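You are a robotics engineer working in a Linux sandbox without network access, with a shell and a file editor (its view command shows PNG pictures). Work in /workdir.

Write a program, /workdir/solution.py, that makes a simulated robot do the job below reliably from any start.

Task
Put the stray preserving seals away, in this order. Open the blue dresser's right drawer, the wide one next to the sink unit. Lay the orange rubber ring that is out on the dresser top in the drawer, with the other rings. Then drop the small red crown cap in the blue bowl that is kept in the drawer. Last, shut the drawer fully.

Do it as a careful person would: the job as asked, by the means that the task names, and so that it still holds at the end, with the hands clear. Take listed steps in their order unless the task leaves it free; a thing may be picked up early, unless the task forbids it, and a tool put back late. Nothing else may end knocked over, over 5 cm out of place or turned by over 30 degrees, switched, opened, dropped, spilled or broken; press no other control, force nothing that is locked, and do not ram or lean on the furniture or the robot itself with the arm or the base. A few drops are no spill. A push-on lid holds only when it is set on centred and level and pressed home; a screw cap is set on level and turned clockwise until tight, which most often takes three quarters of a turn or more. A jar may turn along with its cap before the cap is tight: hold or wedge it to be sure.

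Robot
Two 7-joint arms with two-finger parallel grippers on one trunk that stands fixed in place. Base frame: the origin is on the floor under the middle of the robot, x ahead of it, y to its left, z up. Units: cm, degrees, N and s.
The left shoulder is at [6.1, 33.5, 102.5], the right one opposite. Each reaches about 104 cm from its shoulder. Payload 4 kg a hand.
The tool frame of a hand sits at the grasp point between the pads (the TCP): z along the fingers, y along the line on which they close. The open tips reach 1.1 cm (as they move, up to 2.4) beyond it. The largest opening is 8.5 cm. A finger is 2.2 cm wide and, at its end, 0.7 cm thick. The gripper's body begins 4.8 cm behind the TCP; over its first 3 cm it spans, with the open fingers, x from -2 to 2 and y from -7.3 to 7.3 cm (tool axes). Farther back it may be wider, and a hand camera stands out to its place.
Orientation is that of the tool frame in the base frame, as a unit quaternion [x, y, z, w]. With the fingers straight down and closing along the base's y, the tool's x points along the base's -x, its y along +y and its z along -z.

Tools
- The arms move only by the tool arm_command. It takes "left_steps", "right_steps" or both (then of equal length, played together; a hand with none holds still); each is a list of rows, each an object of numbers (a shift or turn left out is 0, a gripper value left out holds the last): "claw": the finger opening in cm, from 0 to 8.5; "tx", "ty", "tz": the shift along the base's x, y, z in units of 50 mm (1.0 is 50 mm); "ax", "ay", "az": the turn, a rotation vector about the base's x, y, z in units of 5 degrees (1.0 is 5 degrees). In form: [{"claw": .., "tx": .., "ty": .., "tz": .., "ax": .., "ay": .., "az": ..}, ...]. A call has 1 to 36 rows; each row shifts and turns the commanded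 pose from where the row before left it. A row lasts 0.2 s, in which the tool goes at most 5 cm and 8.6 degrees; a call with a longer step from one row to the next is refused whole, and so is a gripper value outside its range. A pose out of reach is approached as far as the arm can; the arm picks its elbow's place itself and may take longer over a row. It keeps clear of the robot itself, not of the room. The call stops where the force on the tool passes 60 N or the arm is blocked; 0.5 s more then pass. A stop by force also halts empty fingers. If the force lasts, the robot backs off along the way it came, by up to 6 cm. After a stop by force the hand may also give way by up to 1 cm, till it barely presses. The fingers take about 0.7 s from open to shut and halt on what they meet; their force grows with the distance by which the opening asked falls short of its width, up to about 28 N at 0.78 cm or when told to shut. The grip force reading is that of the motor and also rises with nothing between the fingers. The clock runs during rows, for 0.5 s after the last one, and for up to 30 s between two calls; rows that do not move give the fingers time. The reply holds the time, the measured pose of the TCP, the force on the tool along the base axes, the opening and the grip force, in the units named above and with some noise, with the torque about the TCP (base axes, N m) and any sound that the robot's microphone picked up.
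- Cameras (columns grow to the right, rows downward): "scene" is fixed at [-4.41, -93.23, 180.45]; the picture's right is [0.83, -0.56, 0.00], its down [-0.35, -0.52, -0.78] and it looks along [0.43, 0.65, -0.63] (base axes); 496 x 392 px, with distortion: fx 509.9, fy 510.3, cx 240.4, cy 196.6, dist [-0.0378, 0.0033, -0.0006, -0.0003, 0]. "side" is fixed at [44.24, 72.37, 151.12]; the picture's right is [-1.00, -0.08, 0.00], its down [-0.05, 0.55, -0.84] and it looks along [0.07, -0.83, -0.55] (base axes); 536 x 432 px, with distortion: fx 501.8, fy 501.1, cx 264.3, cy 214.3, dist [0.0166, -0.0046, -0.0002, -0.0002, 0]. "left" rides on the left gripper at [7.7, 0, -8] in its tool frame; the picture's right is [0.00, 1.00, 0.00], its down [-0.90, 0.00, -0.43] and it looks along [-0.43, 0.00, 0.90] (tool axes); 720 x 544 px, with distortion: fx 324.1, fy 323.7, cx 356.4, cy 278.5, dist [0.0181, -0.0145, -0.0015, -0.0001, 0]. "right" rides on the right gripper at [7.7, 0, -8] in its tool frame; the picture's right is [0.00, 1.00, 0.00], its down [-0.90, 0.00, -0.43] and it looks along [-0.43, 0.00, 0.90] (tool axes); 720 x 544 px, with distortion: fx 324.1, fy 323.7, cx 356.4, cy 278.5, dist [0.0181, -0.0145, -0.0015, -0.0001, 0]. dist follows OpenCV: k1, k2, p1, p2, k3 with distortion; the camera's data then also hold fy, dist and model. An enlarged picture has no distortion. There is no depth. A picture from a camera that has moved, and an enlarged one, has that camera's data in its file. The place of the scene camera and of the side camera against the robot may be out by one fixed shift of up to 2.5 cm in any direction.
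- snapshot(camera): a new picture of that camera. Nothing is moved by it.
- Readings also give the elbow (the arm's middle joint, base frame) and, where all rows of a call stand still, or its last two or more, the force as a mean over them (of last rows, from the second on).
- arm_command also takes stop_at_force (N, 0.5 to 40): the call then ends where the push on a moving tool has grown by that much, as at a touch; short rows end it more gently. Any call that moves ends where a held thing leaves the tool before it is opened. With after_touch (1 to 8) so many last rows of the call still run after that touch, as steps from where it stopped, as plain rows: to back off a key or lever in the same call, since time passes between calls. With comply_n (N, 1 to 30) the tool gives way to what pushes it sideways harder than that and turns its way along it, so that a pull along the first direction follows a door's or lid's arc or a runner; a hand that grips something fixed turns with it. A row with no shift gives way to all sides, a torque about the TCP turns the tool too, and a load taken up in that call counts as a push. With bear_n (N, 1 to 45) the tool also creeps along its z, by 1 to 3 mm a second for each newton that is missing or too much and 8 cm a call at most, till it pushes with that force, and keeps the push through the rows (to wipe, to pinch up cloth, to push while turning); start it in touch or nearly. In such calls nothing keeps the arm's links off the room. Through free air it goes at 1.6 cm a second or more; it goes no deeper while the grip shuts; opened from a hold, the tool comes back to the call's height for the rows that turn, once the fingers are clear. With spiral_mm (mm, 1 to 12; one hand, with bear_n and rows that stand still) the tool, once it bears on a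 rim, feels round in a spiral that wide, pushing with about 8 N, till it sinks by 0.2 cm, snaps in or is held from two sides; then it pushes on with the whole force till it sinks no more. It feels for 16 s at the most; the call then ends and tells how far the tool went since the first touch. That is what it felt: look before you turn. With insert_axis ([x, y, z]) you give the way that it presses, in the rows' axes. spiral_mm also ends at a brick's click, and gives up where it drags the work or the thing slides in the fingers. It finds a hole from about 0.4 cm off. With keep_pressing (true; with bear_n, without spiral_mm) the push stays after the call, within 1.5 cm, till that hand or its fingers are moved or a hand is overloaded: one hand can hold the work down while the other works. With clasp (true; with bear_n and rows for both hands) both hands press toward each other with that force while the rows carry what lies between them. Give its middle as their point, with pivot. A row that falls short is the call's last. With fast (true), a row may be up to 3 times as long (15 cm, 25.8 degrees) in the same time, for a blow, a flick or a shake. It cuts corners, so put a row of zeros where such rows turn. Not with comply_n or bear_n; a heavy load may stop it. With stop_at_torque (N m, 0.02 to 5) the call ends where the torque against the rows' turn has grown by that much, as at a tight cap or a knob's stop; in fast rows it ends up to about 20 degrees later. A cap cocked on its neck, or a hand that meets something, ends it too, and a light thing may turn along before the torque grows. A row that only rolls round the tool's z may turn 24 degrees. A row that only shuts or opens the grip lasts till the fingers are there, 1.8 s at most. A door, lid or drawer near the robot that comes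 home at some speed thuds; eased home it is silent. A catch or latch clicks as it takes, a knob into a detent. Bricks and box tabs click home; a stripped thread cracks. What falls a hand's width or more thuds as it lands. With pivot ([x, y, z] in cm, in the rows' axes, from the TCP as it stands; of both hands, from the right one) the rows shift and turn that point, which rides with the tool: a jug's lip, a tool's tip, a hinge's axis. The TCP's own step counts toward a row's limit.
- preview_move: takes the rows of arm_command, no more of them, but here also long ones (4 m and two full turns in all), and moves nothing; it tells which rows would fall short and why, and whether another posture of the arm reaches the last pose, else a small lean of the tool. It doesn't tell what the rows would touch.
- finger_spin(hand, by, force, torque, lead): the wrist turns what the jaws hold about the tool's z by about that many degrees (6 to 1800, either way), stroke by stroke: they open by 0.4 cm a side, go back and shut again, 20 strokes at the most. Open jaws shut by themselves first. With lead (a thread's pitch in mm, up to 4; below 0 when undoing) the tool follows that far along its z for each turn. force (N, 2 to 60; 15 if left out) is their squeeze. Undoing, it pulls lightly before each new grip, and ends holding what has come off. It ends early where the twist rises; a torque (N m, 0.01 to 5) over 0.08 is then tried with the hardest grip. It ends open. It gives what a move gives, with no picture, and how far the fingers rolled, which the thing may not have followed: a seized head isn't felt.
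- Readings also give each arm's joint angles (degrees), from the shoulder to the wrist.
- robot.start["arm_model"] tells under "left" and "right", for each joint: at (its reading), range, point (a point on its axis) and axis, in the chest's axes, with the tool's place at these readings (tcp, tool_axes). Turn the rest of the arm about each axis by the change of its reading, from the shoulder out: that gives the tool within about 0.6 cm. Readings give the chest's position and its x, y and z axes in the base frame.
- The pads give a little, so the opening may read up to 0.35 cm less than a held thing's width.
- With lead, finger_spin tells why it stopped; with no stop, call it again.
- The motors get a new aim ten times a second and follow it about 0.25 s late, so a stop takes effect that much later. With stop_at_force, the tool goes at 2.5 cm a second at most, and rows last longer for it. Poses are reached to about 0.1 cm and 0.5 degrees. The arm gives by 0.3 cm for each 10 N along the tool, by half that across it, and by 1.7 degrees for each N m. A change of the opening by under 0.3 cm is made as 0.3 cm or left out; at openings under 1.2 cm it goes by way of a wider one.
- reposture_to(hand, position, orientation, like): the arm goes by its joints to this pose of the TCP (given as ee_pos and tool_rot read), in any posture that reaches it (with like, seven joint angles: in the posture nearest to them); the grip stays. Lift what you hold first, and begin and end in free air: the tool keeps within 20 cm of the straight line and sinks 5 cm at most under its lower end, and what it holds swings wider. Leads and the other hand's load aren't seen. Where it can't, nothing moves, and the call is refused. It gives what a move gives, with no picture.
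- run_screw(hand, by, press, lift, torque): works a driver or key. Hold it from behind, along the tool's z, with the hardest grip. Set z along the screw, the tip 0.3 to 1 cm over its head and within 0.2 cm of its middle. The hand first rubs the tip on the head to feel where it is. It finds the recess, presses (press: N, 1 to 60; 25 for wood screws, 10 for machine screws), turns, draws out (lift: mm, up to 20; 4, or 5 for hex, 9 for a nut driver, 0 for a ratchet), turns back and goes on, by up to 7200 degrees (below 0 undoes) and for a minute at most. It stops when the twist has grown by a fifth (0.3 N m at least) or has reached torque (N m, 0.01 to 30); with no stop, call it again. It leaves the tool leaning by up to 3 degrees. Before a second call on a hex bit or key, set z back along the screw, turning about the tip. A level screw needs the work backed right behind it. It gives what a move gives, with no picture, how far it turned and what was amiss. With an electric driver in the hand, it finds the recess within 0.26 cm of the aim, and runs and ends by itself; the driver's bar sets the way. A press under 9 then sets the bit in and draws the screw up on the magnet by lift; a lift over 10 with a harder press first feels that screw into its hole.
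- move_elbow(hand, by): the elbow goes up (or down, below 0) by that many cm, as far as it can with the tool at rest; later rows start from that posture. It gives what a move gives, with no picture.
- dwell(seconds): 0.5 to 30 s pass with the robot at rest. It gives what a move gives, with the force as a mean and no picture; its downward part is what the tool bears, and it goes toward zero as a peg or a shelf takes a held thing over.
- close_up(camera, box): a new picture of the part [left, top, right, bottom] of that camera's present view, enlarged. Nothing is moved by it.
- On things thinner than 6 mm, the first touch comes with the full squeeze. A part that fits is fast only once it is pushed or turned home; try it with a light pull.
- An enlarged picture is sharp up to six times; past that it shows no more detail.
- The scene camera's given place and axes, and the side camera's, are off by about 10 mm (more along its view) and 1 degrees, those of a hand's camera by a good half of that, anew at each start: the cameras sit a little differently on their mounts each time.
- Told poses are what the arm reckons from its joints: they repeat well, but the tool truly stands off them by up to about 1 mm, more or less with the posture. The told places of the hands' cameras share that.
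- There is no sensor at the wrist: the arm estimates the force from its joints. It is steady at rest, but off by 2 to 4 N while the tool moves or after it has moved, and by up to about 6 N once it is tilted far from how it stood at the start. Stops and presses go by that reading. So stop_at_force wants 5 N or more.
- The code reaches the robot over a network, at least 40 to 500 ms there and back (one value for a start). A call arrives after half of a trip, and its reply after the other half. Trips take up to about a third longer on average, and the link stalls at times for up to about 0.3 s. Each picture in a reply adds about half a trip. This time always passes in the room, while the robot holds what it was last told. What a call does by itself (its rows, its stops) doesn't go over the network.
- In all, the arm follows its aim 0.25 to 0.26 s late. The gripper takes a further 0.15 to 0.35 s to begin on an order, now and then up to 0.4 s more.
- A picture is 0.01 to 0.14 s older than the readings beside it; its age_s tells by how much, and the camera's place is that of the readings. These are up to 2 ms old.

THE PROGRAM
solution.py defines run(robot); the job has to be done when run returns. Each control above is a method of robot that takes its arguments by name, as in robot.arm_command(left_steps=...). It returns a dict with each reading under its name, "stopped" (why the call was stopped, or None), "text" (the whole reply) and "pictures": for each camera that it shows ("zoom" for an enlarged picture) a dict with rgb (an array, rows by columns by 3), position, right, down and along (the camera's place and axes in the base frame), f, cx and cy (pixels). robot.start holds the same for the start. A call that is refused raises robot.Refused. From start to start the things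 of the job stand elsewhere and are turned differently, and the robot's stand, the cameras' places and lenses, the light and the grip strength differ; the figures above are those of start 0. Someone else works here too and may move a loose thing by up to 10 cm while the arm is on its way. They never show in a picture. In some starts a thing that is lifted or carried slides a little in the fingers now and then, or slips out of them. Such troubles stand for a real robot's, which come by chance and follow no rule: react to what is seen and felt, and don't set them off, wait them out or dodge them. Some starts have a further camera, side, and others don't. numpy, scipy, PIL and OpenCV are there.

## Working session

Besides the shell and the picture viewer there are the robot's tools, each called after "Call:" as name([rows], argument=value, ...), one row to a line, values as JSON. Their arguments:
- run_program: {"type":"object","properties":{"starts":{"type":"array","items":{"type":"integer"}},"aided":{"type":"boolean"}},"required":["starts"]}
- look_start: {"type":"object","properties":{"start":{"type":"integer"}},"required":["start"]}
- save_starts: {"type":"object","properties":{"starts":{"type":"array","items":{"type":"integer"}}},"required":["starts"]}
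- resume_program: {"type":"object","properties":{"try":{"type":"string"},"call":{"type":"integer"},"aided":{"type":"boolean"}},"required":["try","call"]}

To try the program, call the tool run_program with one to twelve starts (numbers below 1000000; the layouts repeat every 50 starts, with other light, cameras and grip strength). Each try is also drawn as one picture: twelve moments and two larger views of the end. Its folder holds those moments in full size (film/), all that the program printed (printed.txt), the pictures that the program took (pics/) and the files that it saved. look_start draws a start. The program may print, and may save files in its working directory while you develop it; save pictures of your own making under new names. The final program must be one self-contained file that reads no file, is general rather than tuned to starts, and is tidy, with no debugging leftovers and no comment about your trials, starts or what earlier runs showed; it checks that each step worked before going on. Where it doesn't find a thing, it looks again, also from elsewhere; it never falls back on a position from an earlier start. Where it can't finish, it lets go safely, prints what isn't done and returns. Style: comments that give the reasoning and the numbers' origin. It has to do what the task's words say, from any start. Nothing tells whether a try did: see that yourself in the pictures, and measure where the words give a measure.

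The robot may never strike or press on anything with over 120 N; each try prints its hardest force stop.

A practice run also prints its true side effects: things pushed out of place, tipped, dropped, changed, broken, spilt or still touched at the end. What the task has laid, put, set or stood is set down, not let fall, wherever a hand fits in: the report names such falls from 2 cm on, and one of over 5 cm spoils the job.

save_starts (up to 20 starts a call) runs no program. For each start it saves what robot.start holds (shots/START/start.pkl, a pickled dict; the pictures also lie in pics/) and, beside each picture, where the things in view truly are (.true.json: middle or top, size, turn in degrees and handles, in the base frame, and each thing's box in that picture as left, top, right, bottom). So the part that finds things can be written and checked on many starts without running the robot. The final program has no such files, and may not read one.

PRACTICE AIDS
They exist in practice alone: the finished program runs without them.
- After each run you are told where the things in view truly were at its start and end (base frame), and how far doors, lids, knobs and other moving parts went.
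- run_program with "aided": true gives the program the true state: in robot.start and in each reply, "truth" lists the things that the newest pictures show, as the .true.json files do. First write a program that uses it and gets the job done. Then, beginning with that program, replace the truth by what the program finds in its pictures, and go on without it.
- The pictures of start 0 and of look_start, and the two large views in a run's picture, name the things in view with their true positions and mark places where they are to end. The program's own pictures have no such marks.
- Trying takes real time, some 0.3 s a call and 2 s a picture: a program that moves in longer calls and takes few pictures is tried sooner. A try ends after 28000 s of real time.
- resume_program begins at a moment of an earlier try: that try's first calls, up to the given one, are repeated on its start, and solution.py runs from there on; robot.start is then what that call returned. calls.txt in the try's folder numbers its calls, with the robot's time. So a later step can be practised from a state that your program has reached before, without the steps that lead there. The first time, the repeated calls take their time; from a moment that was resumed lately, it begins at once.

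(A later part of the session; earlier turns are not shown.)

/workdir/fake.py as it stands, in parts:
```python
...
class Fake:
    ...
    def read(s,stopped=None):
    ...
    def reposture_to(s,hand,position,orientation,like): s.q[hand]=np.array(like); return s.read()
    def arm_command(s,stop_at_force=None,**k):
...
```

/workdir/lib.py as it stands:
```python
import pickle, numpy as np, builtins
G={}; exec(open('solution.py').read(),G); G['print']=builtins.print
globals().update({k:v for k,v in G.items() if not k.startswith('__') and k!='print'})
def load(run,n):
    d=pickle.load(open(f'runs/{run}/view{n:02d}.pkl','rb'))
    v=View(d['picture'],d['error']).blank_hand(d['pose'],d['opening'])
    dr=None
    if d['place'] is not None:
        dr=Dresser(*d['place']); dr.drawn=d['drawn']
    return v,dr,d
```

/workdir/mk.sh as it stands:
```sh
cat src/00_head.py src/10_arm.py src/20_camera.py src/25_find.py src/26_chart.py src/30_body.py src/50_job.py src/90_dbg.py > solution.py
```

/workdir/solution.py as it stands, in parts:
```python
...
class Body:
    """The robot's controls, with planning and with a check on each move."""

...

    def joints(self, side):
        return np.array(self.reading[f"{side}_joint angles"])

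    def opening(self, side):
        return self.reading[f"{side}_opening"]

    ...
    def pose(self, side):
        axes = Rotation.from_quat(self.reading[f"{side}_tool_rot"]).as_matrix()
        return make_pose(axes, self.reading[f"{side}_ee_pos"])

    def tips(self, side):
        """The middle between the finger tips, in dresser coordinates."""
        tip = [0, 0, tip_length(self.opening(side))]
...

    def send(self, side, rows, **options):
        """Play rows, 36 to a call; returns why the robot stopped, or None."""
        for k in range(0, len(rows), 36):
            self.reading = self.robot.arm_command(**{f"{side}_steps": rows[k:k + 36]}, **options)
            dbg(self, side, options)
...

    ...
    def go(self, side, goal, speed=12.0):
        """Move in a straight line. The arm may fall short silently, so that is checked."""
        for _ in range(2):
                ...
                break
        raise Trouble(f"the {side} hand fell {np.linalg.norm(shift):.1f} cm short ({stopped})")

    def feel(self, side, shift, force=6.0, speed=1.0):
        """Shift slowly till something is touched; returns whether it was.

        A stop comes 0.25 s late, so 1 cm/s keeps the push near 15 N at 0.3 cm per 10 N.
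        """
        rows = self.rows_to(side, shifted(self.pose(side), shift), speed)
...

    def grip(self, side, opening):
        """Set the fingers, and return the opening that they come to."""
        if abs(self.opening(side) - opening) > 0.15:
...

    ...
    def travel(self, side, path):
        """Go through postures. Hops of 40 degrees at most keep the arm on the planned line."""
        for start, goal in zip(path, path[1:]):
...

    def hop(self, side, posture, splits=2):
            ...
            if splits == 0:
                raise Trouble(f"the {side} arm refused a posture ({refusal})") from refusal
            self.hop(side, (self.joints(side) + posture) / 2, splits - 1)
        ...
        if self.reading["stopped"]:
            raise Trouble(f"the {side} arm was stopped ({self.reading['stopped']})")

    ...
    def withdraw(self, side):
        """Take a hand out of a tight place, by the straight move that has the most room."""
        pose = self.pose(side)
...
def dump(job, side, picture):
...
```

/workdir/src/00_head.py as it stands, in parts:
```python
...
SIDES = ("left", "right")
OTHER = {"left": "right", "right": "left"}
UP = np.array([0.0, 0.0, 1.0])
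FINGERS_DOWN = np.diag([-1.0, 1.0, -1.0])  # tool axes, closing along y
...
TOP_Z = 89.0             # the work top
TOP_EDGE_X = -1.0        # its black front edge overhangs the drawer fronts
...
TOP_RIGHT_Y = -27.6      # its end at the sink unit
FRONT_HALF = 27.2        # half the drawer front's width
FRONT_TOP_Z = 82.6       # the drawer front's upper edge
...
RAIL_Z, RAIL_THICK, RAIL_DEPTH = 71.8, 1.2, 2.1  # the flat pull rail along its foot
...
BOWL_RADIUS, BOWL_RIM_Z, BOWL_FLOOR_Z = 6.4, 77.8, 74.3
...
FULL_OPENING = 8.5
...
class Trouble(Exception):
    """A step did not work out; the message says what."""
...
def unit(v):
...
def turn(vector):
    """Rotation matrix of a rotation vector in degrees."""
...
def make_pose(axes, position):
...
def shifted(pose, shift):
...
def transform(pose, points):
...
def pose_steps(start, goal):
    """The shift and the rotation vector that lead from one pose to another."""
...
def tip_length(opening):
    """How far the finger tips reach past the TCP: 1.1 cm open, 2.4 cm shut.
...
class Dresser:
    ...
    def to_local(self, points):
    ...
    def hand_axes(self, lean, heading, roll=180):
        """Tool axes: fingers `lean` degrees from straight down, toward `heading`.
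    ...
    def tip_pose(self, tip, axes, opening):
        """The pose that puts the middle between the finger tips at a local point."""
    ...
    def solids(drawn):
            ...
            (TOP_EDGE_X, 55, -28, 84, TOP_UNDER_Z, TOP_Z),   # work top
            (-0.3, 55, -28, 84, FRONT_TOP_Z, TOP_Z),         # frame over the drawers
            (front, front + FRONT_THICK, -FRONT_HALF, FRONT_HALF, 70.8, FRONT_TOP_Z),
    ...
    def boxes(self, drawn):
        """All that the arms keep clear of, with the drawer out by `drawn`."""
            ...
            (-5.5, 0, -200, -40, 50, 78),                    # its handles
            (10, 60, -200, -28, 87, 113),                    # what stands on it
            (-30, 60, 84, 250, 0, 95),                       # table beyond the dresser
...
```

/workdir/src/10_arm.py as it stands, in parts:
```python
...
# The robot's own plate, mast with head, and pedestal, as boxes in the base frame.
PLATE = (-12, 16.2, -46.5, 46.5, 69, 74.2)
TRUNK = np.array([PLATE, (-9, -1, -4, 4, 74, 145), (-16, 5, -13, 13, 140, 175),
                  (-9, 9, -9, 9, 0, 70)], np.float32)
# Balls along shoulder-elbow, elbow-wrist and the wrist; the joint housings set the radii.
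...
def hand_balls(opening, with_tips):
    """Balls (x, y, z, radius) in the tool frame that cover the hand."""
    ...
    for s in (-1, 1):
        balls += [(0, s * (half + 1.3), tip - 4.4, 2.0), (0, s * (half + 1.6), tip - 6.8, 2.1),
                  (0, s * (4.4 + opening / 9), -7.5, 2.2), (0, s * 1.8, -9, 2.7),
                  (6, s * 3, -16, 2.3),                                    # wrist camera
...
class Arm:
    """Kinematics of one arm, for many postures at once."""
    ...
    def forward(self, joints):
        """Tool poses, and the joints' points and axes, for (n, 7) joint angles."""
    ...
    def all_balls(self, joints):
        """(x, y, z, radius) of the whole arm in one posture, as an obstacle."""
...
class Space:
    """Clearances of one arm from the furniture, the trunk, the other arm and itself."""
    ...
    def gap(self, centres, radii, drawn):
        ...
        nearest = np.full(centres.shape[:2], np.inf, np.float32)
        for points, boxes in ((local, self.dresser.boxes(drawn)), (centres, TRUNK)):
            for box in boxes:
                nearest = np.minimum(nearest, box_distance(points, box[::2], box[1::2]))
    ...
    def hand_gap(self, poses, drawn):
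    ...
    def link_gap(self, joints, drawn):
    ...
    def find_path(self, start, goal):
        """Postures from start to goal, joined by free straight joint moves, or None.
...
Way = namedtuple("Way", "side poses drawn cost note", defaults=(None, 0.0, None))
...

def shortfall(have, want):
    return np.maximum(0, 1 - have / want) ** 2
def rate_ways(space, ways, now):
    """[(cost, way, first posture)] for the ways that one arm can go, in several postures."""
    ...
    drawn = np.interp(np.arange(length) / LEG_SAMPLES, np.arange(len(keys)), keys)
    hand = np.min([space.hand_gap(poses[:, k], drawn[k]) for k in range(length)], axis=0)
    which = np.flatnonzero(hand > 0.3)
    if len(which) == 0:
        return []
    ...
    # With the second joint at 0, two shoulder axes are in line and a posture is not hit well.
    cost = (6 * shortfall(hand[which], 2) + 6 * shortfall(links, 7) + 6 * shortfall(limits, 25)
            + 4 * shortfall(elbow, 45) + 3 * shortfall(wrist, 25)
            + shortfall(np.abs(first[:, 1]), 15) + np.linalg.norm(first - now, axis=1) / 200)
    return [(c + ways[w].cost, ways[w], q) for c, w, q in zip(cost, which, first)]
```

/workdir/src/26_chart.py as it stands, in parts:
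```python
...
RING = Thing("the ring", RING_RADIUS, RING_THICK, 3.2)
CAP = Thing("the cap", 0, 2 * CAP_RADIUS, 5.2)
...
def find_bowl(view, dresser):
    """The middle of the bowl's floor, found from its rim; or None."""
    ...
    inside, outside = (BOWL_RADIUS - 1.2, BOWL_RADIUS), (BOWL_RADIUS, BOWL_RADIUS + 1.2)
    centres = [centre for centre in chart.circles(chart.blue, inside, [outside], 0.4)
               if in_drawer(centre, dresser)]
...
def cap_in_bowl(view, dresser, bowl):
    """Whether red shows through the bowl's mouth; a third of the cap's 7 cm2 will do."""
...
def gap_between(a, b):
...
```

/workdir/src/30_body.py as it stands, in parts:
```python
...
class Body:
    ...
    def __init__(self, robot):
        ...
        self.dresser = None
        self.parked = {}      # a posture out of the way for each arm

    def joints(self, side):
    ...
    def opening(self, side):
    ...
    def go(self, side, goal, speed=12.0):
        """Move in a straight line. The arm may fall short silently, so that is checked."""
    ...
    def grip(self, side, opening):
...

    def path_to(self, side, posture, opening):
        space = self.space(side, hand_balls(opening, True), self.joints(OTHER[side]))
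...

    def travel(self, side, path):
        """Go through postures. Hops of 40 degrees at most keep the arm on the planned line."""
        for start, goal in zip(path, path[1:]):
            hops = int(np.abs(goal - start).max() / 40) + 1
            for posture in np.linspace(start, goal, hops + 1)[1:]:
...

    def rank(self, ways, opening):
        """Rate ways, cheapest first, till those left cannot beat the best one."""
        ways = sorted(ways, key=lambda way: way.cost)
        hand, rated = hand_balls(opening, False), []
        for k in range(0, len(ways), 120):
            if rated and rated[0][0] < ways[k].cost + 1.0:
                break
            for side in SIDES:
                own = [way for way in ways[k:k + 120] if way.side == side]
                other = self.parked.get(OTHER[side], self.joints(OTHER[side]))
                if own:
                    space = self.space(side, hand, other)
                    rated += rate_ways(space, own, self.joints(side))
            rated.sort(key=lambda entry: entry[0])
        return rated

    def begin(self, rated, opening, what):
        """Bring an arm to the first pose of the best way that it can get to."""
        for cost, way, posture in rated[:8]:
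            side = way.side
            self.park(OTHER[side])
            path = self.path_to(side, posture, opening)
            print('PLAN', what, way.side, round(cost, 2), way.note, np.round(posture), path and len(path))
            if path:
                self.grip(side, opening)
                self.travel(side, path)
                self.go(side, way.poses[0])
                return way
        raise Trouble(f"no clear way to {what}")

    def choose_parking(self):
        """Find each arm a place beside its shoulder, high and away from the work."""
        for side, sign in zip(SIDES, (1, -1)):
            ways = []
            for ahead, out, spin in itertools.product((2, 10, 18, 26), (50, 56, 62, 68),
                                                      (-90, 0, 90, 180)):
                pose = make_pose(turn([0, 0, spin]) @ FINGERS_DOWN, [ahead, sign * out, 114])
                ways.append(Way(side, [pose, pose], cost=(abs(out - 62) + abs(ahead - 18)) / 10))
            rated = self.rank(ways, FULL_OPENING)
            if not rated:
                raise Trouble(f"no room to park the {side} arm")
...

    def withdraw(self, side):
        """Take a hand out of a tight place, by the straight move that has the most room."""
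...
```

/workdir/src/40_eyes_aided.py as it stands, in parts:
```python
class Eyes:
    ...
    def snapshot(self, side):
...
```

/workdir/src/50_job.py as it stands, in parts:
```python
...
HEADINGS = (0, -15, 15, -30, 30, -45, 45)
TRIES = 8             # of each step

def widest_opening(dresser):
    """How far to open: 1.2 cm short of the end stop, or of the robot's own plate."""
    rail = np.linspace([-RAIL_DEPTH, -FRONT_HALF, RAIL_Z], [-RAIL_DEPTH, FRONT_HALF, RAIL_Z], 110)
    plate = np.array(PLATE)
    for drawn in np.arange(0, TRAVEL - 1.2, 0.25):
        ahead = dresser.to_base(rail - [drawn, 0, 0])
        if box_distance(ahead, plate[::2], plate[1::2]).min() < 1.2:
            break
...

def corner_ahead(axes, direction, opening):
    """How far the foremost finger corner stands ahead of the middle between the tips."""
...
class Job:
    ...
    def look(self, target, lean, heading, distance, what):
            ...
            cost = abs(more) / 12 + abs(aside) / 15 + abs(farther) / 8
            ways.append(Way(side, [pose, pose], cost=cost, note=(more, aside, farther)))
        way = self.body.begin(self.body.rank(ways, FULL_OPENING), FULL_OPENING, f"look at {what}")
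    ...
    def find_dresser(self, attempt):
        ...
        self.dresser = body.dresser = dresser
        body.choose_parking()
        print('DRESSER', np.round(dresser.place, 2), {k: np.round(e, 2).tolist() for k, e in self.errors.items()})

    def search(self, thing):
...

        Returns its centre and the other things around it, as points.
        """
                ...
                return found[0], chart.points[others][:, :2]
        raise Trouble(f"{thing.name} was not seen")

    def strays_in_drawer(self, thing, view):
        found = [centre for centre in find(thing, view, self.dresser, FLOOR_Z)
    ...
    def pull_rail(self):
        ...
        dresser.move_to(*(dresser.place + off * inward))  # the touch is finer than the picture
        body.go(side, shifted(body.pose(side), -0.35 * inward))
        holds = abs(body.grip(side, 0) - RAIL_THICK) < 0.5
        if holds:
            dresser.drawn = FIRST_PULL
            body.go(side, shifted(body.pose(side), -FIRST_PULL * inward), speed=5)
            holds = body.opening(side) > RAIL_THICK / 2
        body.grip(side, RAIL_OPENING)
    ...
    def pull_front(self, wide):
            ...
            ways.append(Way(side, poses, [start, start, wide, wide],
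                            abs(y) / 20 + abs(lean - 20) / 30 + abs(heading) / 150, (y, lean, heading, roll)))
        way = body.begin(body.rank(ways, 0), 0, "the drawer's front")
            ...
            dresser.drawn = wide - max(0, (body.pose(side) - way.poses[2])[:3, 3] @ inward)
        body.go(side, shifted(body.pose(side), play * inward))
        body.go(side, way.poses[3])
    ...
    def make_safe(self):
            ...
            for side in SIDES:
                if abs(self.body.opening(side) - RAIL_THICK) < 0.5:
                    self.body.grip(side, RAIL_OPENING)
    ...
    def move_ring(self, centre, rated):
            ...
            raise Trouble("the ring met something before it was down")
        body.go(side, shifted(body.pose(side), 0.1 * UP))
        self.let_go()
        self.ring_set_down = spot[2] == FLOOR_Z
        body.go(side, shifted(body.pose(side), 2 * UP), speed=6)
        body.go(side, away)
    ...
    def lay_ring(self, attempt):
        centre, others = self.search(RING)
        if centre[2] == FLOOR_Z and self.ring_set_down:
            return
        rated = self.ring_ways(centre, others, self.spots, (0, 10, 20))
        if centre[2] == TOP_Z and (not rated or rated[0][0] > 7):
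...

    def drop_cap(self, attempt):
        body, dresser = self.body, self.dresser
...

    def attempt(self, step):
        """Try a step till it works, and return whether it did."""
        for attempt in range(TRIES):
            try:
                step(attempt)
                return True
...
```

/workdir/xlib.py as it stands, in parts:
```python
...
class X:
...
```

View /workdir/runs/012_start2/film.png

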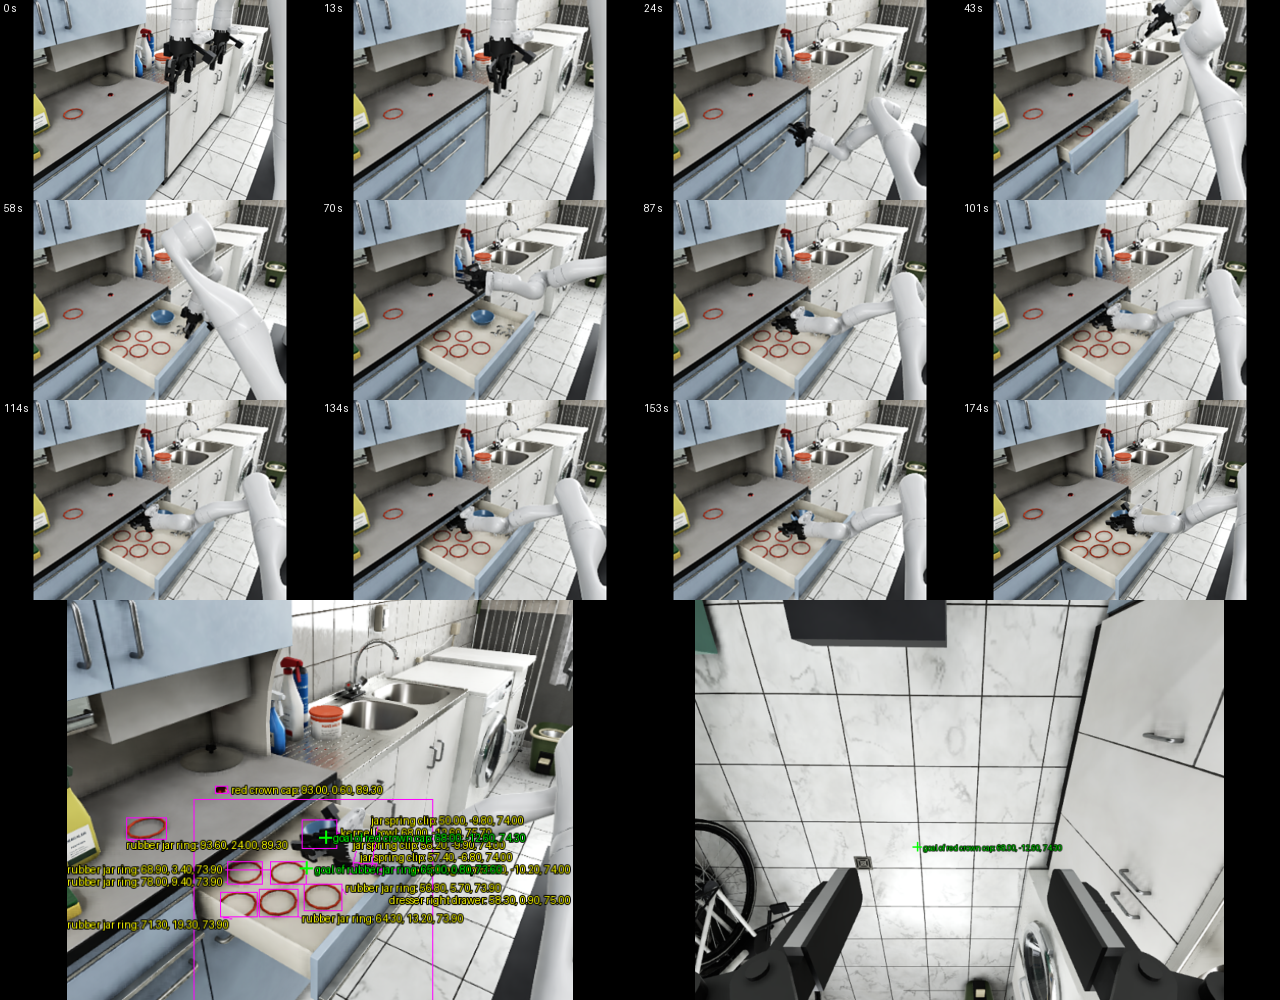

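```bash
cd /workdir && cp -r src src_v1 && python - <<'EOF'
import re
def sub(f, a, b, n=1):
    s=open(f).read(); assert s.count(a)>=1, (f,a); 
    if n==1: assert s.count(a)==1,(f,a,s.count(a))
    open(f,'w').write(s.replace(a,b))
H='src/00_head.py'; A='src/10_arm.py'; F='src/25_find.py'; C='src/26_chart.py'; B='src/30_body.py'; J='src/50_job.py'
sub(H,"FRONT_HALF = 27.2 ","FRAME_X, FRAME_UNDER_Z = -0.3, 82.9   # lower edge of the frame over the drawers\nFRONT_HALF = 27.2 ")
sub(H,"(-0.3, 55, -28, 84, FRONT_TOP_Z, TOP_Z),         # frame over the drawers","(FRAME_X, 55, -28, 84, FRAME_UNDER_Z, TOP_Z),    # frame over the drawers")
sub(H,"(10, 60, -200, -28, 87, 113),                    # what stands on it","(9, 60, -200, -28, 87, 220),                     # what stands and hangs there")
sub(A,"""PLATE = (-12, 16.2, -46.5, 46.5, 69, 74.2)
TRUNK = np.array([PLATE, (-9, -1, -4, 4, 74, 145), (-16, 5, -13, 13, 140, 175),
                  (-9, 9, -9, 9, 0, 70)], np.float32)""",
"""PLATE = (-12, 16, -46.3, 46.3, 69, 74.2)
TRUNK = [PLATE, (-9, -1, -4, 4, 74, 145), (-16, 5, -13, 13, 140, 175), (-9, 9, -9, 9, 0, 70)]
# No camera looks overhead or behind the robot, so the arms stay out of there.
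UNSEEN = [(-99, 150, -150, 150, 160, 220), (-99, -40, -150, 150, 0, 220)]""")
sub(A,"(centres, TRUNK)):","\n                              (centres, np.array(TRUNK + UNSEEN, np.float32))):")
sub(A,"((local, self.dresser.boxes(drawn)), \n","((local, self.dresser.boxes(drawn)),\n")
sub(A,"""        balls += [(0, s * (half + 1.3), tip - 4.4, 2.0), (0, s * (half + 1.6), tip - 6.8, 2.1),
                  (0, s * (4.4 + opening / 9), -7.5, 2.2), (0, s * 1.8, -9, 2.7),""",
"""        balls += [(0, s * (half + 1.1), tip - 3.3, 1.25), (0, s * (half + 1.4), tip - 5.8, 1.85),
                  (0, s * (half + 1.9), tip - 7.6, 1.85),                  # finger links
                  (0, s * (4.4 + opening / 9), -7.5, 2.2), (0, s * 1.8, -9, 2.7),""")
sub(A,"""    hand = np.min([space.hand_gap(poses[:, k], drawn[k]) for k in range(length)], axis=0)
    which = np.flatnonzero(hand > 0.3)
""","""    hand = np.array([space.hand_gap(poses[:, k], drawn[k]) for k in range(length)])
    which = np.flatnonzero(hand.min(axis=0) > 0.3)
""")
sub(A,"""    cost = (6 * shortfall(hand[which], 2) + 6 * shortfall(links, 7) + 6 * shortfall(limits, 25)
            + 4 * shortfall(elbow, 45) + 3 * shortfall(wrist, 25)
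            + shortfall(np.abs(first[:, 1]), 15) + np.linalg.norm(first - now, axis=1) / 200)""",
"""    tight = shortfall(hand[:, which], 2)
    cost = (5 * tight.max(axis=0) + 5 * tight.mean(axis=0) + 6 * shortfall(links, 7)
            + 6 * shortfall(limits, 25) + 4 * shortfall(elbow, 45) + 3 * shortfall(wrist, 25)
            + shortfall(np.abs(first[:, 1]), 15) + np.linalg.norm(first - now, axis=1) / 120)""")
for f in (F,B,J):
    s=open(f).read()
    s=re.sub(r"^ *print\('.*\n","",s,flags=re.M); s=re.sub(r"^ *(dbg|dump)\(self.*\n","",s,flags=re.M)
    open(f,'w').write(s)
sub(C,"[outside], 0.4)","[outside], 0.2)")
EOF
python - <<'EOF'
s=open('/workdir/src/30_body.py').read()
i=s.index("    def rank(self"); j=s.index("    def withdraw")
new='''    def rank(self, ways, opening):
        """Rate ways, cheapest first, till those left cannot beat the best one."""
        ways = sorted((way._replace(cost=way.cost + self.variety * self.chance.random())
                       for way in ways), key=lambda way: way.cost)
        spaces = {side: self.space(side, hand_balls(opening, False), self.parking(OTHER[side]))
                  for side in SIDES}
        rated = []
        for k in range(0, len(ways), 120):
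            if rated and rated[0][0] < ways[k].cost + 1.0:
                break
            for side in SIDES:
                own = [way for way in ways[k:k + 120] if way.side == side]
                if own:
                    rated += rate_ways(spaces[side], own, self.joints(side))
            rated.sort(key=lambda entry: entry[0])
        return rated

    def approach(self, rated, opening):
        """(way, path to its first pose) for the best rated way that an arm can get to.

        Of five unlike postures, the one is taken that is best with its detour counted in.
        """
        tried, found = [], []
        for cost, way, posture in rated:
            if len(tried) == (5 if found else 12) or found and min(found)[0] < cost + 0.3:
                break
            if any(side == way.side and np.abs(posture - other).max() < 25 for side, other in tried):
                continue
            tried.append((way.side, posture))
            other = OTHER[way.side]
            beside = self.joints(other) if way.note == "park" else self.parking(other)
            space = self.space(way.side, hand_balls(opening, True), beside)
            path = space.find_path(self.joints(way.side), posture)
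            if path:
                length = np.linalg.norm(np.diff(path, axis=0), axis=1).sum()
                detour = length - np.linalg.norm(path[-1] - path[0])
                found.append((cost + detour / 60, len(found), way, path))
        return min(found)[2:] if found else (None, None)

    def begin(self, rated, opening, what):
        """Park the idle arm, bring the other to the first pose of a way, and return that way."""
        way, path = self.approach(rated, opening)
        if way is None:
            raise Trouble(f"no clear way to {what}")
        self.park(OTHER[way.side])
        self.grip(way.side, opening)
        self.travel(way.side, path)
        self.go(way.side, way.poses[0])
        return way

    def path_to_park(self, side):
        """The path to a place beside the arm's shoulder, high and away from the work."""
        now = self.joints(side)
        key = side, tuple(np.round(now)), tuple(np.round(self.joints(OTHER[side]) / 20))
        if key not in self.park_paths:
            ways, sign = [], 1 if side == "left" else -1
            for ahead, out, spin in itertools.product((2, 10, 18, 26), (50, 56, 62, 68),
                                                      range(0, 360, 60)):
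                pose = make_pose(turn([0, 0, spin]) @ FINGERS_DOWN, [ahead, sign * out, 114])
                ways.append(Way(side, [pose, pose], None, (abs(out - 62) + abs(ahead - 18)) / 10, "park"))
            space = self.space(side, hand_balls(FULL_OPENING, True), self.joints(OTHER[side]))
            rated = sorted(rate_ways(space, ways, now), key=lambda entry: entry[0])
            self.park_paths[key] = self.approach(rated, self.opening(side))[1]
        return self.park_paths[key]

    def parking(self, side):
        """The posture in which an arm stands while the other one works."""
        path = None if side in self.parked else self.path_to_park(side)
        return path[-1] if path else self.joints(side)

    def park(self, side):
        path = None if side in self.parked else self.path_to_park(side)
        if path:
            self.travel(side, path)
            self.parked.add(side)

'''
s=s[:i]+new+s[j:]
s=s.replace("""        self.parked = {}      # a posture out of the way for each arm
""","""        self.parked = set()   # the arms that stand out of the way
        self.park_paths = {}
        self.variety = 0.0    # chance added to the costs, so as not to repeat a way that failed
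        self.chance = np.random.default_rng(0)
""")
i=s.index("    def path_to(self"); j=s.index("    def travel")
s=s[:i]+s[j:]
s=s.replace('''planned line."""
''','''planned line."""
        self.parked.discard(side)
''')
open('/workdir/src/30_body.py','w').write(s)
EOF
```

```text
(no output)
```

```bash
cd /workdir && cat > src/30_body.py <<'EOF'
# ----------------------------------------------------------------------------
# Moving the robot
# ----------------------------------------------------------------------------

class Body:
    """The robot's controls, with planning and with a check on each move."""

    def __init__(self, robot):
        self.robot = robot
        self.reading = robot.start
        self.arms = {side: Arm(side, robot.start) for side in SIDES}
        self.dresser = None
        self.parking = {}     # for each arm, where it is to stand while the other one works
        self.variety = 0.0    # chance added to the costs, so as not to repeat a way that failed
        self.chance = np.random.default_rng(0)

    def joints(self, side):
        return np.array(self.reading[f"{side}_joint angles"])

    def opening(self, side):
        return self.reading[f"{side}_opening"]

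    def pose(self, side):
        axes = Rotation.from_quat(self.reading[f"{side}_tool_rot"]).as_matrix()
        return make_pose(axes, self.reading[f"{side}_ee_pos"])

    def tips(self, side):
        """The middle between the finger tips, in dresser coordinates."""
        tip = [0, 0, tip_length(self.opening(side))]
        return self.dresser.to_local(transform(self.pose(side), tip))

    # -- straight moves ------------------------------------------------------

    def send(self, side, rows, **options):
        """Play rows, 36 to a call; returns why the robot stopped, or None."""
        for k in range(0, len(rows), 36):
            self.reading = self.robot.arm_command(**{f"{side}_steps": rows[k:k + 36]}, **options)
            if self.reading["stopped"]:
                return self.reading["stopped"]
        return None

    def rows_to(self, side, goal, speed):
        shift, spin = pose_steps(self.pose(side), goal)
        # A row lasts 0.2 s, and counts in units of 5 cm and 5 degrees.
        count = int(max(np.linalg.norm(shift) / (0.2 * speed), np.linalg.norm(spin) / 5)) + 1
        row = np.r_[shift, spin] / 5 / count
        return [dict(zip(("tx", "ty", "tz", "ax", "ay", "az"), row.tolist()))] * count

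    def go(self, side, goal, speed=12.0):
        """Move in a straight line. The arm may fall short silently, so that is checked."""
        for _ in range(2):
            stopped = self.send(side, self.rows_to(side, goal, speed))
            shift, spin = pose_steps(self.pose(side), goal)
            if np.linalg.norm(shift) < 0.5 and np.linalg.norm(spin) < 2.5:
                return
            if stopped:
                break
        raise Trouble(f"the {side} hand fell {np.linalg.norm(shift):.1f} cm short ({stopped})")

    def shift(self, side, shift, speed=6.0):
        self.go(side, shifted(self.pose(side), shift), speed)

    def feel(self, side, shift, force=6.0, speed=1.0):
        """Shift slowly till something is touched; returns whether it was.

        A stop comes 0.25 s late, so 1 cm/s keeps the push near 15 N at 0.3 cm per 10 N.
        """
        rows = self.rows_to(side, shifted(self.pose(side), shift), speed)
        return self.send(side, rows, stop_at_force=force) is not None

    def grip(self, side, opening):
        """Set the fingers, and return the opening that they come to."""
        if abs(self.opening(side) - opening) > 0.15:
            self.send(side, [{"claw": float(opening)}])
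        return self.opening(side)

    def withdraw(self, side):
        """Take a hand out of a tight place, by the straight move that has the most room."""
        pose = self.pose(side)
        space = self.space(side, self.opening(side), self.joints(OTHER[side]))
        if space.hand_gap(pose[None], self.dresser.drawn)[0] > 2:
            return

        def room(shift):
            poses = np.array([shifted(pose, share * shift) for share in np.linspace(0.1, 1, 10)])
            return np.minimum(space.hand_gap(poses, self.dresser.drawn), 3).sum()

        back, out = -pose[:3, 2], -self.dresser.inward
        shifts = 7 * unit(np.array([back, UP, out, back + UP, back + out, UP + out]))
        self.shift(side, max(shifts, key=room))

    # -- planned moves -------------------------------------------------------

    def space(self, side, opening, other_posture, with_tips=True):
        others = self.arms[OTHER[side]].all_balls(other_posture)
        return Space(self.arms[side], self.dresser, others, hand_balls(opening, with_tips))

    def choose_parking(self, side):
        """A posture near the present one, with the hand beside the shoulder and high up."""
        ways, sign = [], 1 if side == "left" else -1
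        for ahead, out, spin in itertools.product((2, 10, 18, 26), (50, 56, 62, 68),
                                                  range(0, 360, 60)):
            pose = make_pose(turn([0, 0, spin]) @ FINGERS_DOWN, [ahead, sign * out, 114])
            ways.append(Way(side, [pose, pose], cost=(abs(out - 62) + abs(ahead - 18)) / 12))
        space = Space(self.arms[side], self.dresser, [], hand_balls(FULL_OPENING, True))
        rated = rate_ways(space, ways, self.joints(side))
        return min(rated, key=cost_of)[2] if rated else self.joints(side)

    def rank(self, ways, opening):
        """Rate ways, cheapest first, till those left cannot beat the best one."""
        ways = [way._replace(cost=way.cost + self.variety * self.chance.random()) for way in ways]
        ways.sort(key=lambda way: way.cost)
        self.parking = {side: self.choose_parking(side) for side in SIDES}
        rated = []
        for k in range(0, len(ways), 120):
            if rated and cost_of(rated[0]) < ways[k].cost + 1.0:
                break
            for side in SIDES:
                # The finger tips are meant to touch things, so they are left out here.
                space = self.space(side, opening, self.parking[OTHER[side]], with_tips=False)
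                own = [way for way in ways[k:k + 120] if way.side == side]
                rated += rate_ways(space, own, self.joints(side)) if own else []
            rated.sort(key=cost_of)
        return rated

    def begin(self, rated, opening, what):
        """Park the idle arm and bring the other to the first pose of a way; returns that way.

        Up to eight unlike postures are tried, and a detour counts against a posture.
        """
        tried, found = [], []
        for cost, way, posture in rated:
            side, idle = way.side, OTHER[way.side]
            if len(tried) == 8 or any(cost_of(entry) < cost + 0.3 for entry in found):
                break
            if any(s == side and np.abs(posture - other).max() < 25 for s, other in tried):
                continue
            tried.append((side, posture))
            aside = self.space(idle, self.opening(idle), self.joints(side)).find_path(
                self.joints(idle), self.parking[idle])
            path = aside and self.space(side, opening, self.parking[idle]).find_path(
                self.joints(side), posture)
            if path:
                found.append((cost + (detour(aside) + detour(path)) / 60, way, aside, path))
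        if not found:
            raise Trouble(f"no clear way to {what}")
        _, way, aside, path = min(found, key=cost_of)
        self.travel(OTHER[way.side], aside)
        self.grip(way.side, opening)
        self.travel(way.side, path)
        self.go(way.side, way.poses[0])
        return way

    def travel(self, side, path):
        """Go through postures. Hops of 40 degrees at most keep the arm on the planned line."""
        for start, goal in zip(path, path[1:]):
            hops = int(np.abs(goal - start).max() / 40) + 1
            for posture in np.linspace(start, goal, hops + 1)[1:]:
                self.hop(side, posture)

    def hop(self, side, posture, splits=2):
        if np.abs(posture - self.joints(side)).max() < 1:
            return
        pose = self.arms[side].forward(posture[None])[0][0]
        try:
            self.reading = self.robot.reposture_to(
                hand=side, position=pose[:3, 3].tolist(), like=posture.tolist(),
                orientation=Rotation.from_matrix(pose[:3, :3]).as_quat().tolist())
        except self.robot.Refused as refusal:
            if splits == 0:
                raise Trouble(f"the {side} arm refused a posture ({refusal})") from refusal
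            self.hop(side, (self.joints(side) + posture) / 2, splits - 1)
            self.hop(side, posture, splits - 1)
        if self.reading["stopped"]:
            raise Trouble(f"the {side} arm was stopped ({self.reading['stopped']})")


EOF
python - <<'EOF'
def sub(f, a, b, n=1):
    s=open(f).read(); assert s.count(a)>=1, (f,a); 
    if n==1: assert s.count(a)==1,(f,a,s.count(a))
    open(f,'w').write(s.replace(a,b))
A='src/10_arm.py'; J='src/50_job.py'
sub(A,'''def shortfall(have, want):''','''def cost_of(entry):
    return entry[0]


def detour(path):
    """By how many degrees a path through postures is longer than the straight one."""
    return np.linalg.norm(np.diff(path, axis=0), axis=1).sum() - np.linalg.norm(path[-1] - path[0])


def shortfall(have, want):''')
sub(J,"        body.choose_parking()\n","")
sub(J,'''"""How far to open: 1.2 cm short of the end stop, or of the robot's own plate."""''','''"""How far to open: to 1.2 cm from the end stop, or 0.6 cm from the robot's own plate."""''')
sub(J,"TRAVEL - 1.2, 0.25)","TRAVEL - 1.2, 0.1)")
sub(J,".min() < 1.2:",".min() < 0.65:")
sub(J,"holds = abs(body.grip(side, 0) - RAIL_THICK) < 0.5","holds = on_rail(body.grip(side, 0))")
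sub(J,"holds = body.opening(side) > RAIL_THICK / 2","holds = on_rail(body.opening(side))")
sub(J,"if abs(self.body.opening(side) - RAIL_THICK) < 0.5:","if on_rail(self.body.opening(side)):")
sub(J,'''def corner_ahead(''','''def on_rail(opening):
    """Whether the jaws have shut on the rail; tilted by 15 degrees they stand 0.6 cm wider."""
    return RAIL_THICK - 0.5 < opening < RAIL_THICK + 1.1


def corner_ahead(''')
for a,b in [("body.go(side, shifted(body.pose(side), -0.35 * inward))","body.shift(side, -0.35 * inward)"),
 ("body.go(side, shifted(body.pose(side), -FIRST_PULL * inward), speed=5)","body.shift(side, -FIRST_PULL * inward, speed=5)"),
 ("body.go(side, shifted(body.pose(side), play * inward))","body.shift(side, play * inward)"),
 ("body.go(side, shifted(body.pose(side), 0.1 * UP))","body.shift(side, 0.1 * UP)"),
 ("body.go(side, shifted(body.pose(side), 2 * UP), speed=6)","body.shift(side, 2 * UP)")]: sub(J,a,b)
sub(J,"cost=cost, note=(more, aside, farther))","cost=cost)")
sub(J,", (y, lean, heading, roll)))","))")
sub(J,'''        raise Trouble(f"{thing.name} was not seen")

    def strays''','''        return None, None

    def strays''')
sub(J,"Returns its centre and the other things around it, as points.","Returns its centre and the other things around it, as points; or None twice.")
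sub(J,'''        centre, others = self.search(RING)
''','''        centre, others = self.search(RING)
        if centre is None:
            raise Trouble("the ring was not seen")
''')
s=open(J).read()
i=s.index("    def drop_cap"); j=s.index("    def attempt")
s=s[:i]+'''    def drop_pose(self, lean, heading, depth):
        """The pose with the finger tips `depth` cm inside the bowl's near rim, and low.

        The cap stands out up to 2.2 cm under the fingers' axis. That axis passes 2.5 cm
        over the rim, which curves in beside the fingers by a fifth of the depth.
        """
        sin, cos = np.sin(np.radians(lean)), np.cos(np.radians(lean))
        tip = self.bowl + turn([0, 0, heading]) @ [depth - BOWL_RADIUS, 0, 0]
        tip[2] = max(BOWL_RIM_Z + (2.5 - 0.8 * depth * cos) / sin, BOWL_FLOOR_Z + 0.5 + 2.2 * sin)
        return self.dresser.tip_pose(tip, self.dresser.hand_axes(lean, heading), CAP.width)

    def cap_ways(self, centre, others):
        """Ways to take the cap to the bowl.

        The bowl stands at or under the top's edge, so the hand reaches in aslant; if need
        be only over the bowl's near slope, from which the cap slides in.
        """
        dresser, drops, ways = self.dresser, [], []
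        space = Space(None, dresser, [], hand_balls(CAP.opening, False))
        for heading in HEADINGS + (-60, 60):
            options = []
            for lean, depth in itertools.product((30, 45, 58, 65, 71), (BOWL_RADIUS, 4.5, 3, 2)):
                low = self.drop_pose(lean, heading, depth)
                gap = space.hand_gap(low[None], dresser.drawn)[0]
                if gap > 0.3 and (lean > 30 or depth > 3):
                    options.append(((BOWL_RADIUS - depth) / 1.5 + (lean - 30) / 25, gap, low))
            options.sort(key=lambda entry: entry[0] + 5 * shortfall(entry[1], 2))
            drops += [(price, heading, low) for price, _, low in options[:4]]
        for cost, grasp, (_, _, heading) in self.grasps(CAP, centre, others, ALL_LEANS):
            for price, end_heading, low in drops:
                if abs(end_heading - heading) <= 45:
                    outside = shifted(low, -9 * low[:3, 2])
                    poses = self.carry_poses(grasp, centre, shifted(outside, -2 * dresser.inward))
                    total = cost + price + abs(end_heading - heading) / 60
                    ways += [Way(side, poses + [outside, low], None, total) for side in SIDES]
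        return self.body.rank(ways, CAP.opening)

    def drop_cap(self, attempt):
        body, dresser = self.body, self.dresser
        if self.bowl is None:
            # It may stand far in, so this look goes aslant under the top.
            target = [TOP_EDGE_X, (0, -12, 12)[attempt % 3], FRONT_TOP_Z]
            self.bowl = find_bowl(self.look(target, 65, 0, 22, "the bowl"), dresser)
            if self.bowl is None:
                raise Trouble("the blue bowl was not seen")
        centre, others = self.search(CAP)
        if centre is self.bowl:
            return
        if centre is None:
            if not self.cap_let_go:
                raise Trouble("the cap was not seen")
            print("The cap was let go inside the bowl's rim, and is out of sight since.")
            return
        way = self.pick_up(CAP, centre, self.cap_ways(centre, others))
        side, (outside, low) = way.side, way.poses[5:]
        self.carry(outside, 10)
        bowl = find_bowl(self.view(side), dresser)
        if bowl is None or gap_between(bowl, self.bowl) > 1.2:
            self.bowl = bowl
            raise Trouble("the bowl no longer stands where it was seen")
        self.carry(low, 5)
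        self.let_go()
        self.cap_let_go = True
        body.go(side, outside, speed=6)
        if not cap_in_bowl(self.view(side), dresser, self.bowl):
            raise Trouble("the cap was not seen in the bowl")

'''+s[j:]
s=s.replace("TRIES = 8 ","ALL_LEANS = (0, 10, 20, 30, 40, 50, 57)   # from 60 on, the hand would lie on the top\nTRIES = 8 ")
s=s.replace('''        for attempt in range(TRIES):
''','''        for attempt in range(TRIES):
            self.body.variety = max(attempt - 1, 0)
''')
open(J,'w').write(s)
EOF
cat > src/90_dbg.py <<'EOF'


import builtins, pickle, functools, time
def print(*a, **k):
    with open('log.txt', 'a') as f: builtins.print(*a, **k, file=f)
    if isinstance(a[0], str) and a[0].startswith(('Trouble', 'Done', 'Not done', 'The ', 'REFUSED')): builtins.print(*a, **k)
R = lambda x, n=2: None if x is None else np.round(x, n).tolist()
def dbg(body, side, extra):
    r = body.reading
    t = body.tips(side) if body.dresser else 0
    F = np.array(r[side + '_wrist_force']) @ body.dresser.frame[:3, :3] if body.dresser else 0
    sound = [v for k, v in r.items() if 'sound' in k or 'heard' in k]
    gap = ''
    if body.dresser:
        sp = body.space(side, body.opening(side), body.joints(OTHER[side]), False); q = body.joints(side)[None]
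        g = sp.link_gap(q, body.dresser.drawn)[0]
        gap = 'links %.1f' % g
        if g < 1: print('NEAR links %.1f' % g, r['time'])
    print(f"  t{r['time']:.0f} {side[0]} tip", R(t), 'F', R(F, 1), 'o', r[side + '_opening'], r[side + '_gripper_force'],
          'q', np.round(body.joints(side)).astype(int).tolist(), gap, extra or '', (r['stopped'] or '')[:160], sound or '')
def after(owner, name, hook):
    old = owner[name] if isinstance(owner, dict) else getattr(owner, name)
    def new(*a, **k):
        out = old(*a, **k); hook(out, *a, **k); return out
    if isinstance(owner, dict): owner[name] = new
    else: setattr(owner, name, new)
after(Body, 'send', lambda out, b, side, rows, **o: dbg(b, side, o))
def _hop(out, b, side, posture, splits=2):
    e = np.abs(posture - b.joints(side)).max()
    dbg(b, side, 'hop err %.1f' % e)
    if splits < 2: print('REFUSED hop', R(posture, 0))
    if e > 8: print('HOPERR', R(e), R(posture, 0), R(b.joints(side), 0))
after(Body, 'hop', _hop)
PATHS = []
after(Body, 'travel', lambda out, b, side, path: PATHS.append('%s%d:%.0f+%.0f' % (side[0], len(path), np.linalg.norm(path[-1] - path[0]), detour(path))))
def style(b, pose):
    z = pose[:3, 2] @ b.dresser.frame[:3, :3]
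    return int(round(np.degrees(np.arccos(-z[2])))), int(round(np.degrees(np.arctan2(z[1], z[0] + 1e-6))))
def _begin(way, b, rated, opening, what):
    print('PLAN', what, way.side, R(next(c for c, w, q in rated if w is way)), 'best', R(rated[0][0]), style(b, way.poses[0]), style(b, way.poses[-1]),
          R(b.dresser.to_local(way.poses[-1][:3, 3]), 0), np.round(b.joints(way.side)).astype(int).tolist(), ' '.join(PATHS)); PATHS.clear()
after(Body, 'begin', _begin)
DUMPS = [0]
def _view(self, side, picture=None):
    if picture is None: picture = self.robot.snapshot(camera=side)["pictures"][side]
    DUMPS[0] += 1; d = self.dresser
    print('VIEW', DUMPS[0], side)
    pickle.dump(dict(side=side, picture=picture, pose=self.body.pose(side), opening=self.body.opening(side), error=self.errors[side],
                     place=d and d.place.copy(), drawn=d and d.drawn), open('view%02d.pkl' % DUMPS[0], 'wb'))
    return _old_view(self, side, picture)
_old_view = Job.view; Job.view = _view
after(Job, 'find_dresser', lambda o, j, a: print('DRESSER', R(j.dresser.place), {k: R(e) for k, e in j.errors.items()}))
after(Job, 'pull_rail', lambda o, j: print('RAIL', R(j.dresser.place)))
after(Job, 'survey_drawer', lambda o, j, v: print('SURVEY', R(j.dresser.drawn), len(j.kept_rings), 'bowl', R(j.bowl), [R(s[:2], 1) for s, _ in j.spots]))
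after(Job, 'search', lambda o, j, t: print('FOUND', t.name, R(o[0]), 'view', DUMPS[0]))
after(Job, 'aim', lambda o, j, *a: print('AIM', R(o), 'view', DUMPS[0]))
after(Job, 'push_front', lambda o, j, u: print('PUSHED', R(j.dresser.drawn)))
after(Body, 'feel', lambda o, b, side, *a, **k: print('FEEL', o, R(b.tips(side))))
after(Body, 'grip', lambda o, b, side, w: w == 0 and o > 0.1 and print('GRIP', o))
after(globals(), 'find_drawn', lambda o, *a: print('DRAWN', R(o), 'view', DUMPS[0]))
after(globals(), 'find_bowl', lambda o, *a: print('BOWL', R(o), 'view', DUMPS[0]))
after(globals(), 'cap_in_bowl', lambda o, *a: print('INBOWL', o, 'view', DUMPS[0]))
EOF
cat > mk.sh <<'EOF'
cat src/00_head.py src/10_arm.py src/20_camera.py src/25_find.py src/26_chart.py src/30_body.py src/50_job.py > clean.py
if [ "$1" = final ]; then cp clean.py solution.py; else cat clean.py src/90_dbg.py > solution.py; fi
EOF
sed -i "s/open('solution.py')/open('clean.py')/" lib.py
sh mk.sh; python -c "import solution"; nproc
```

```text
2
```

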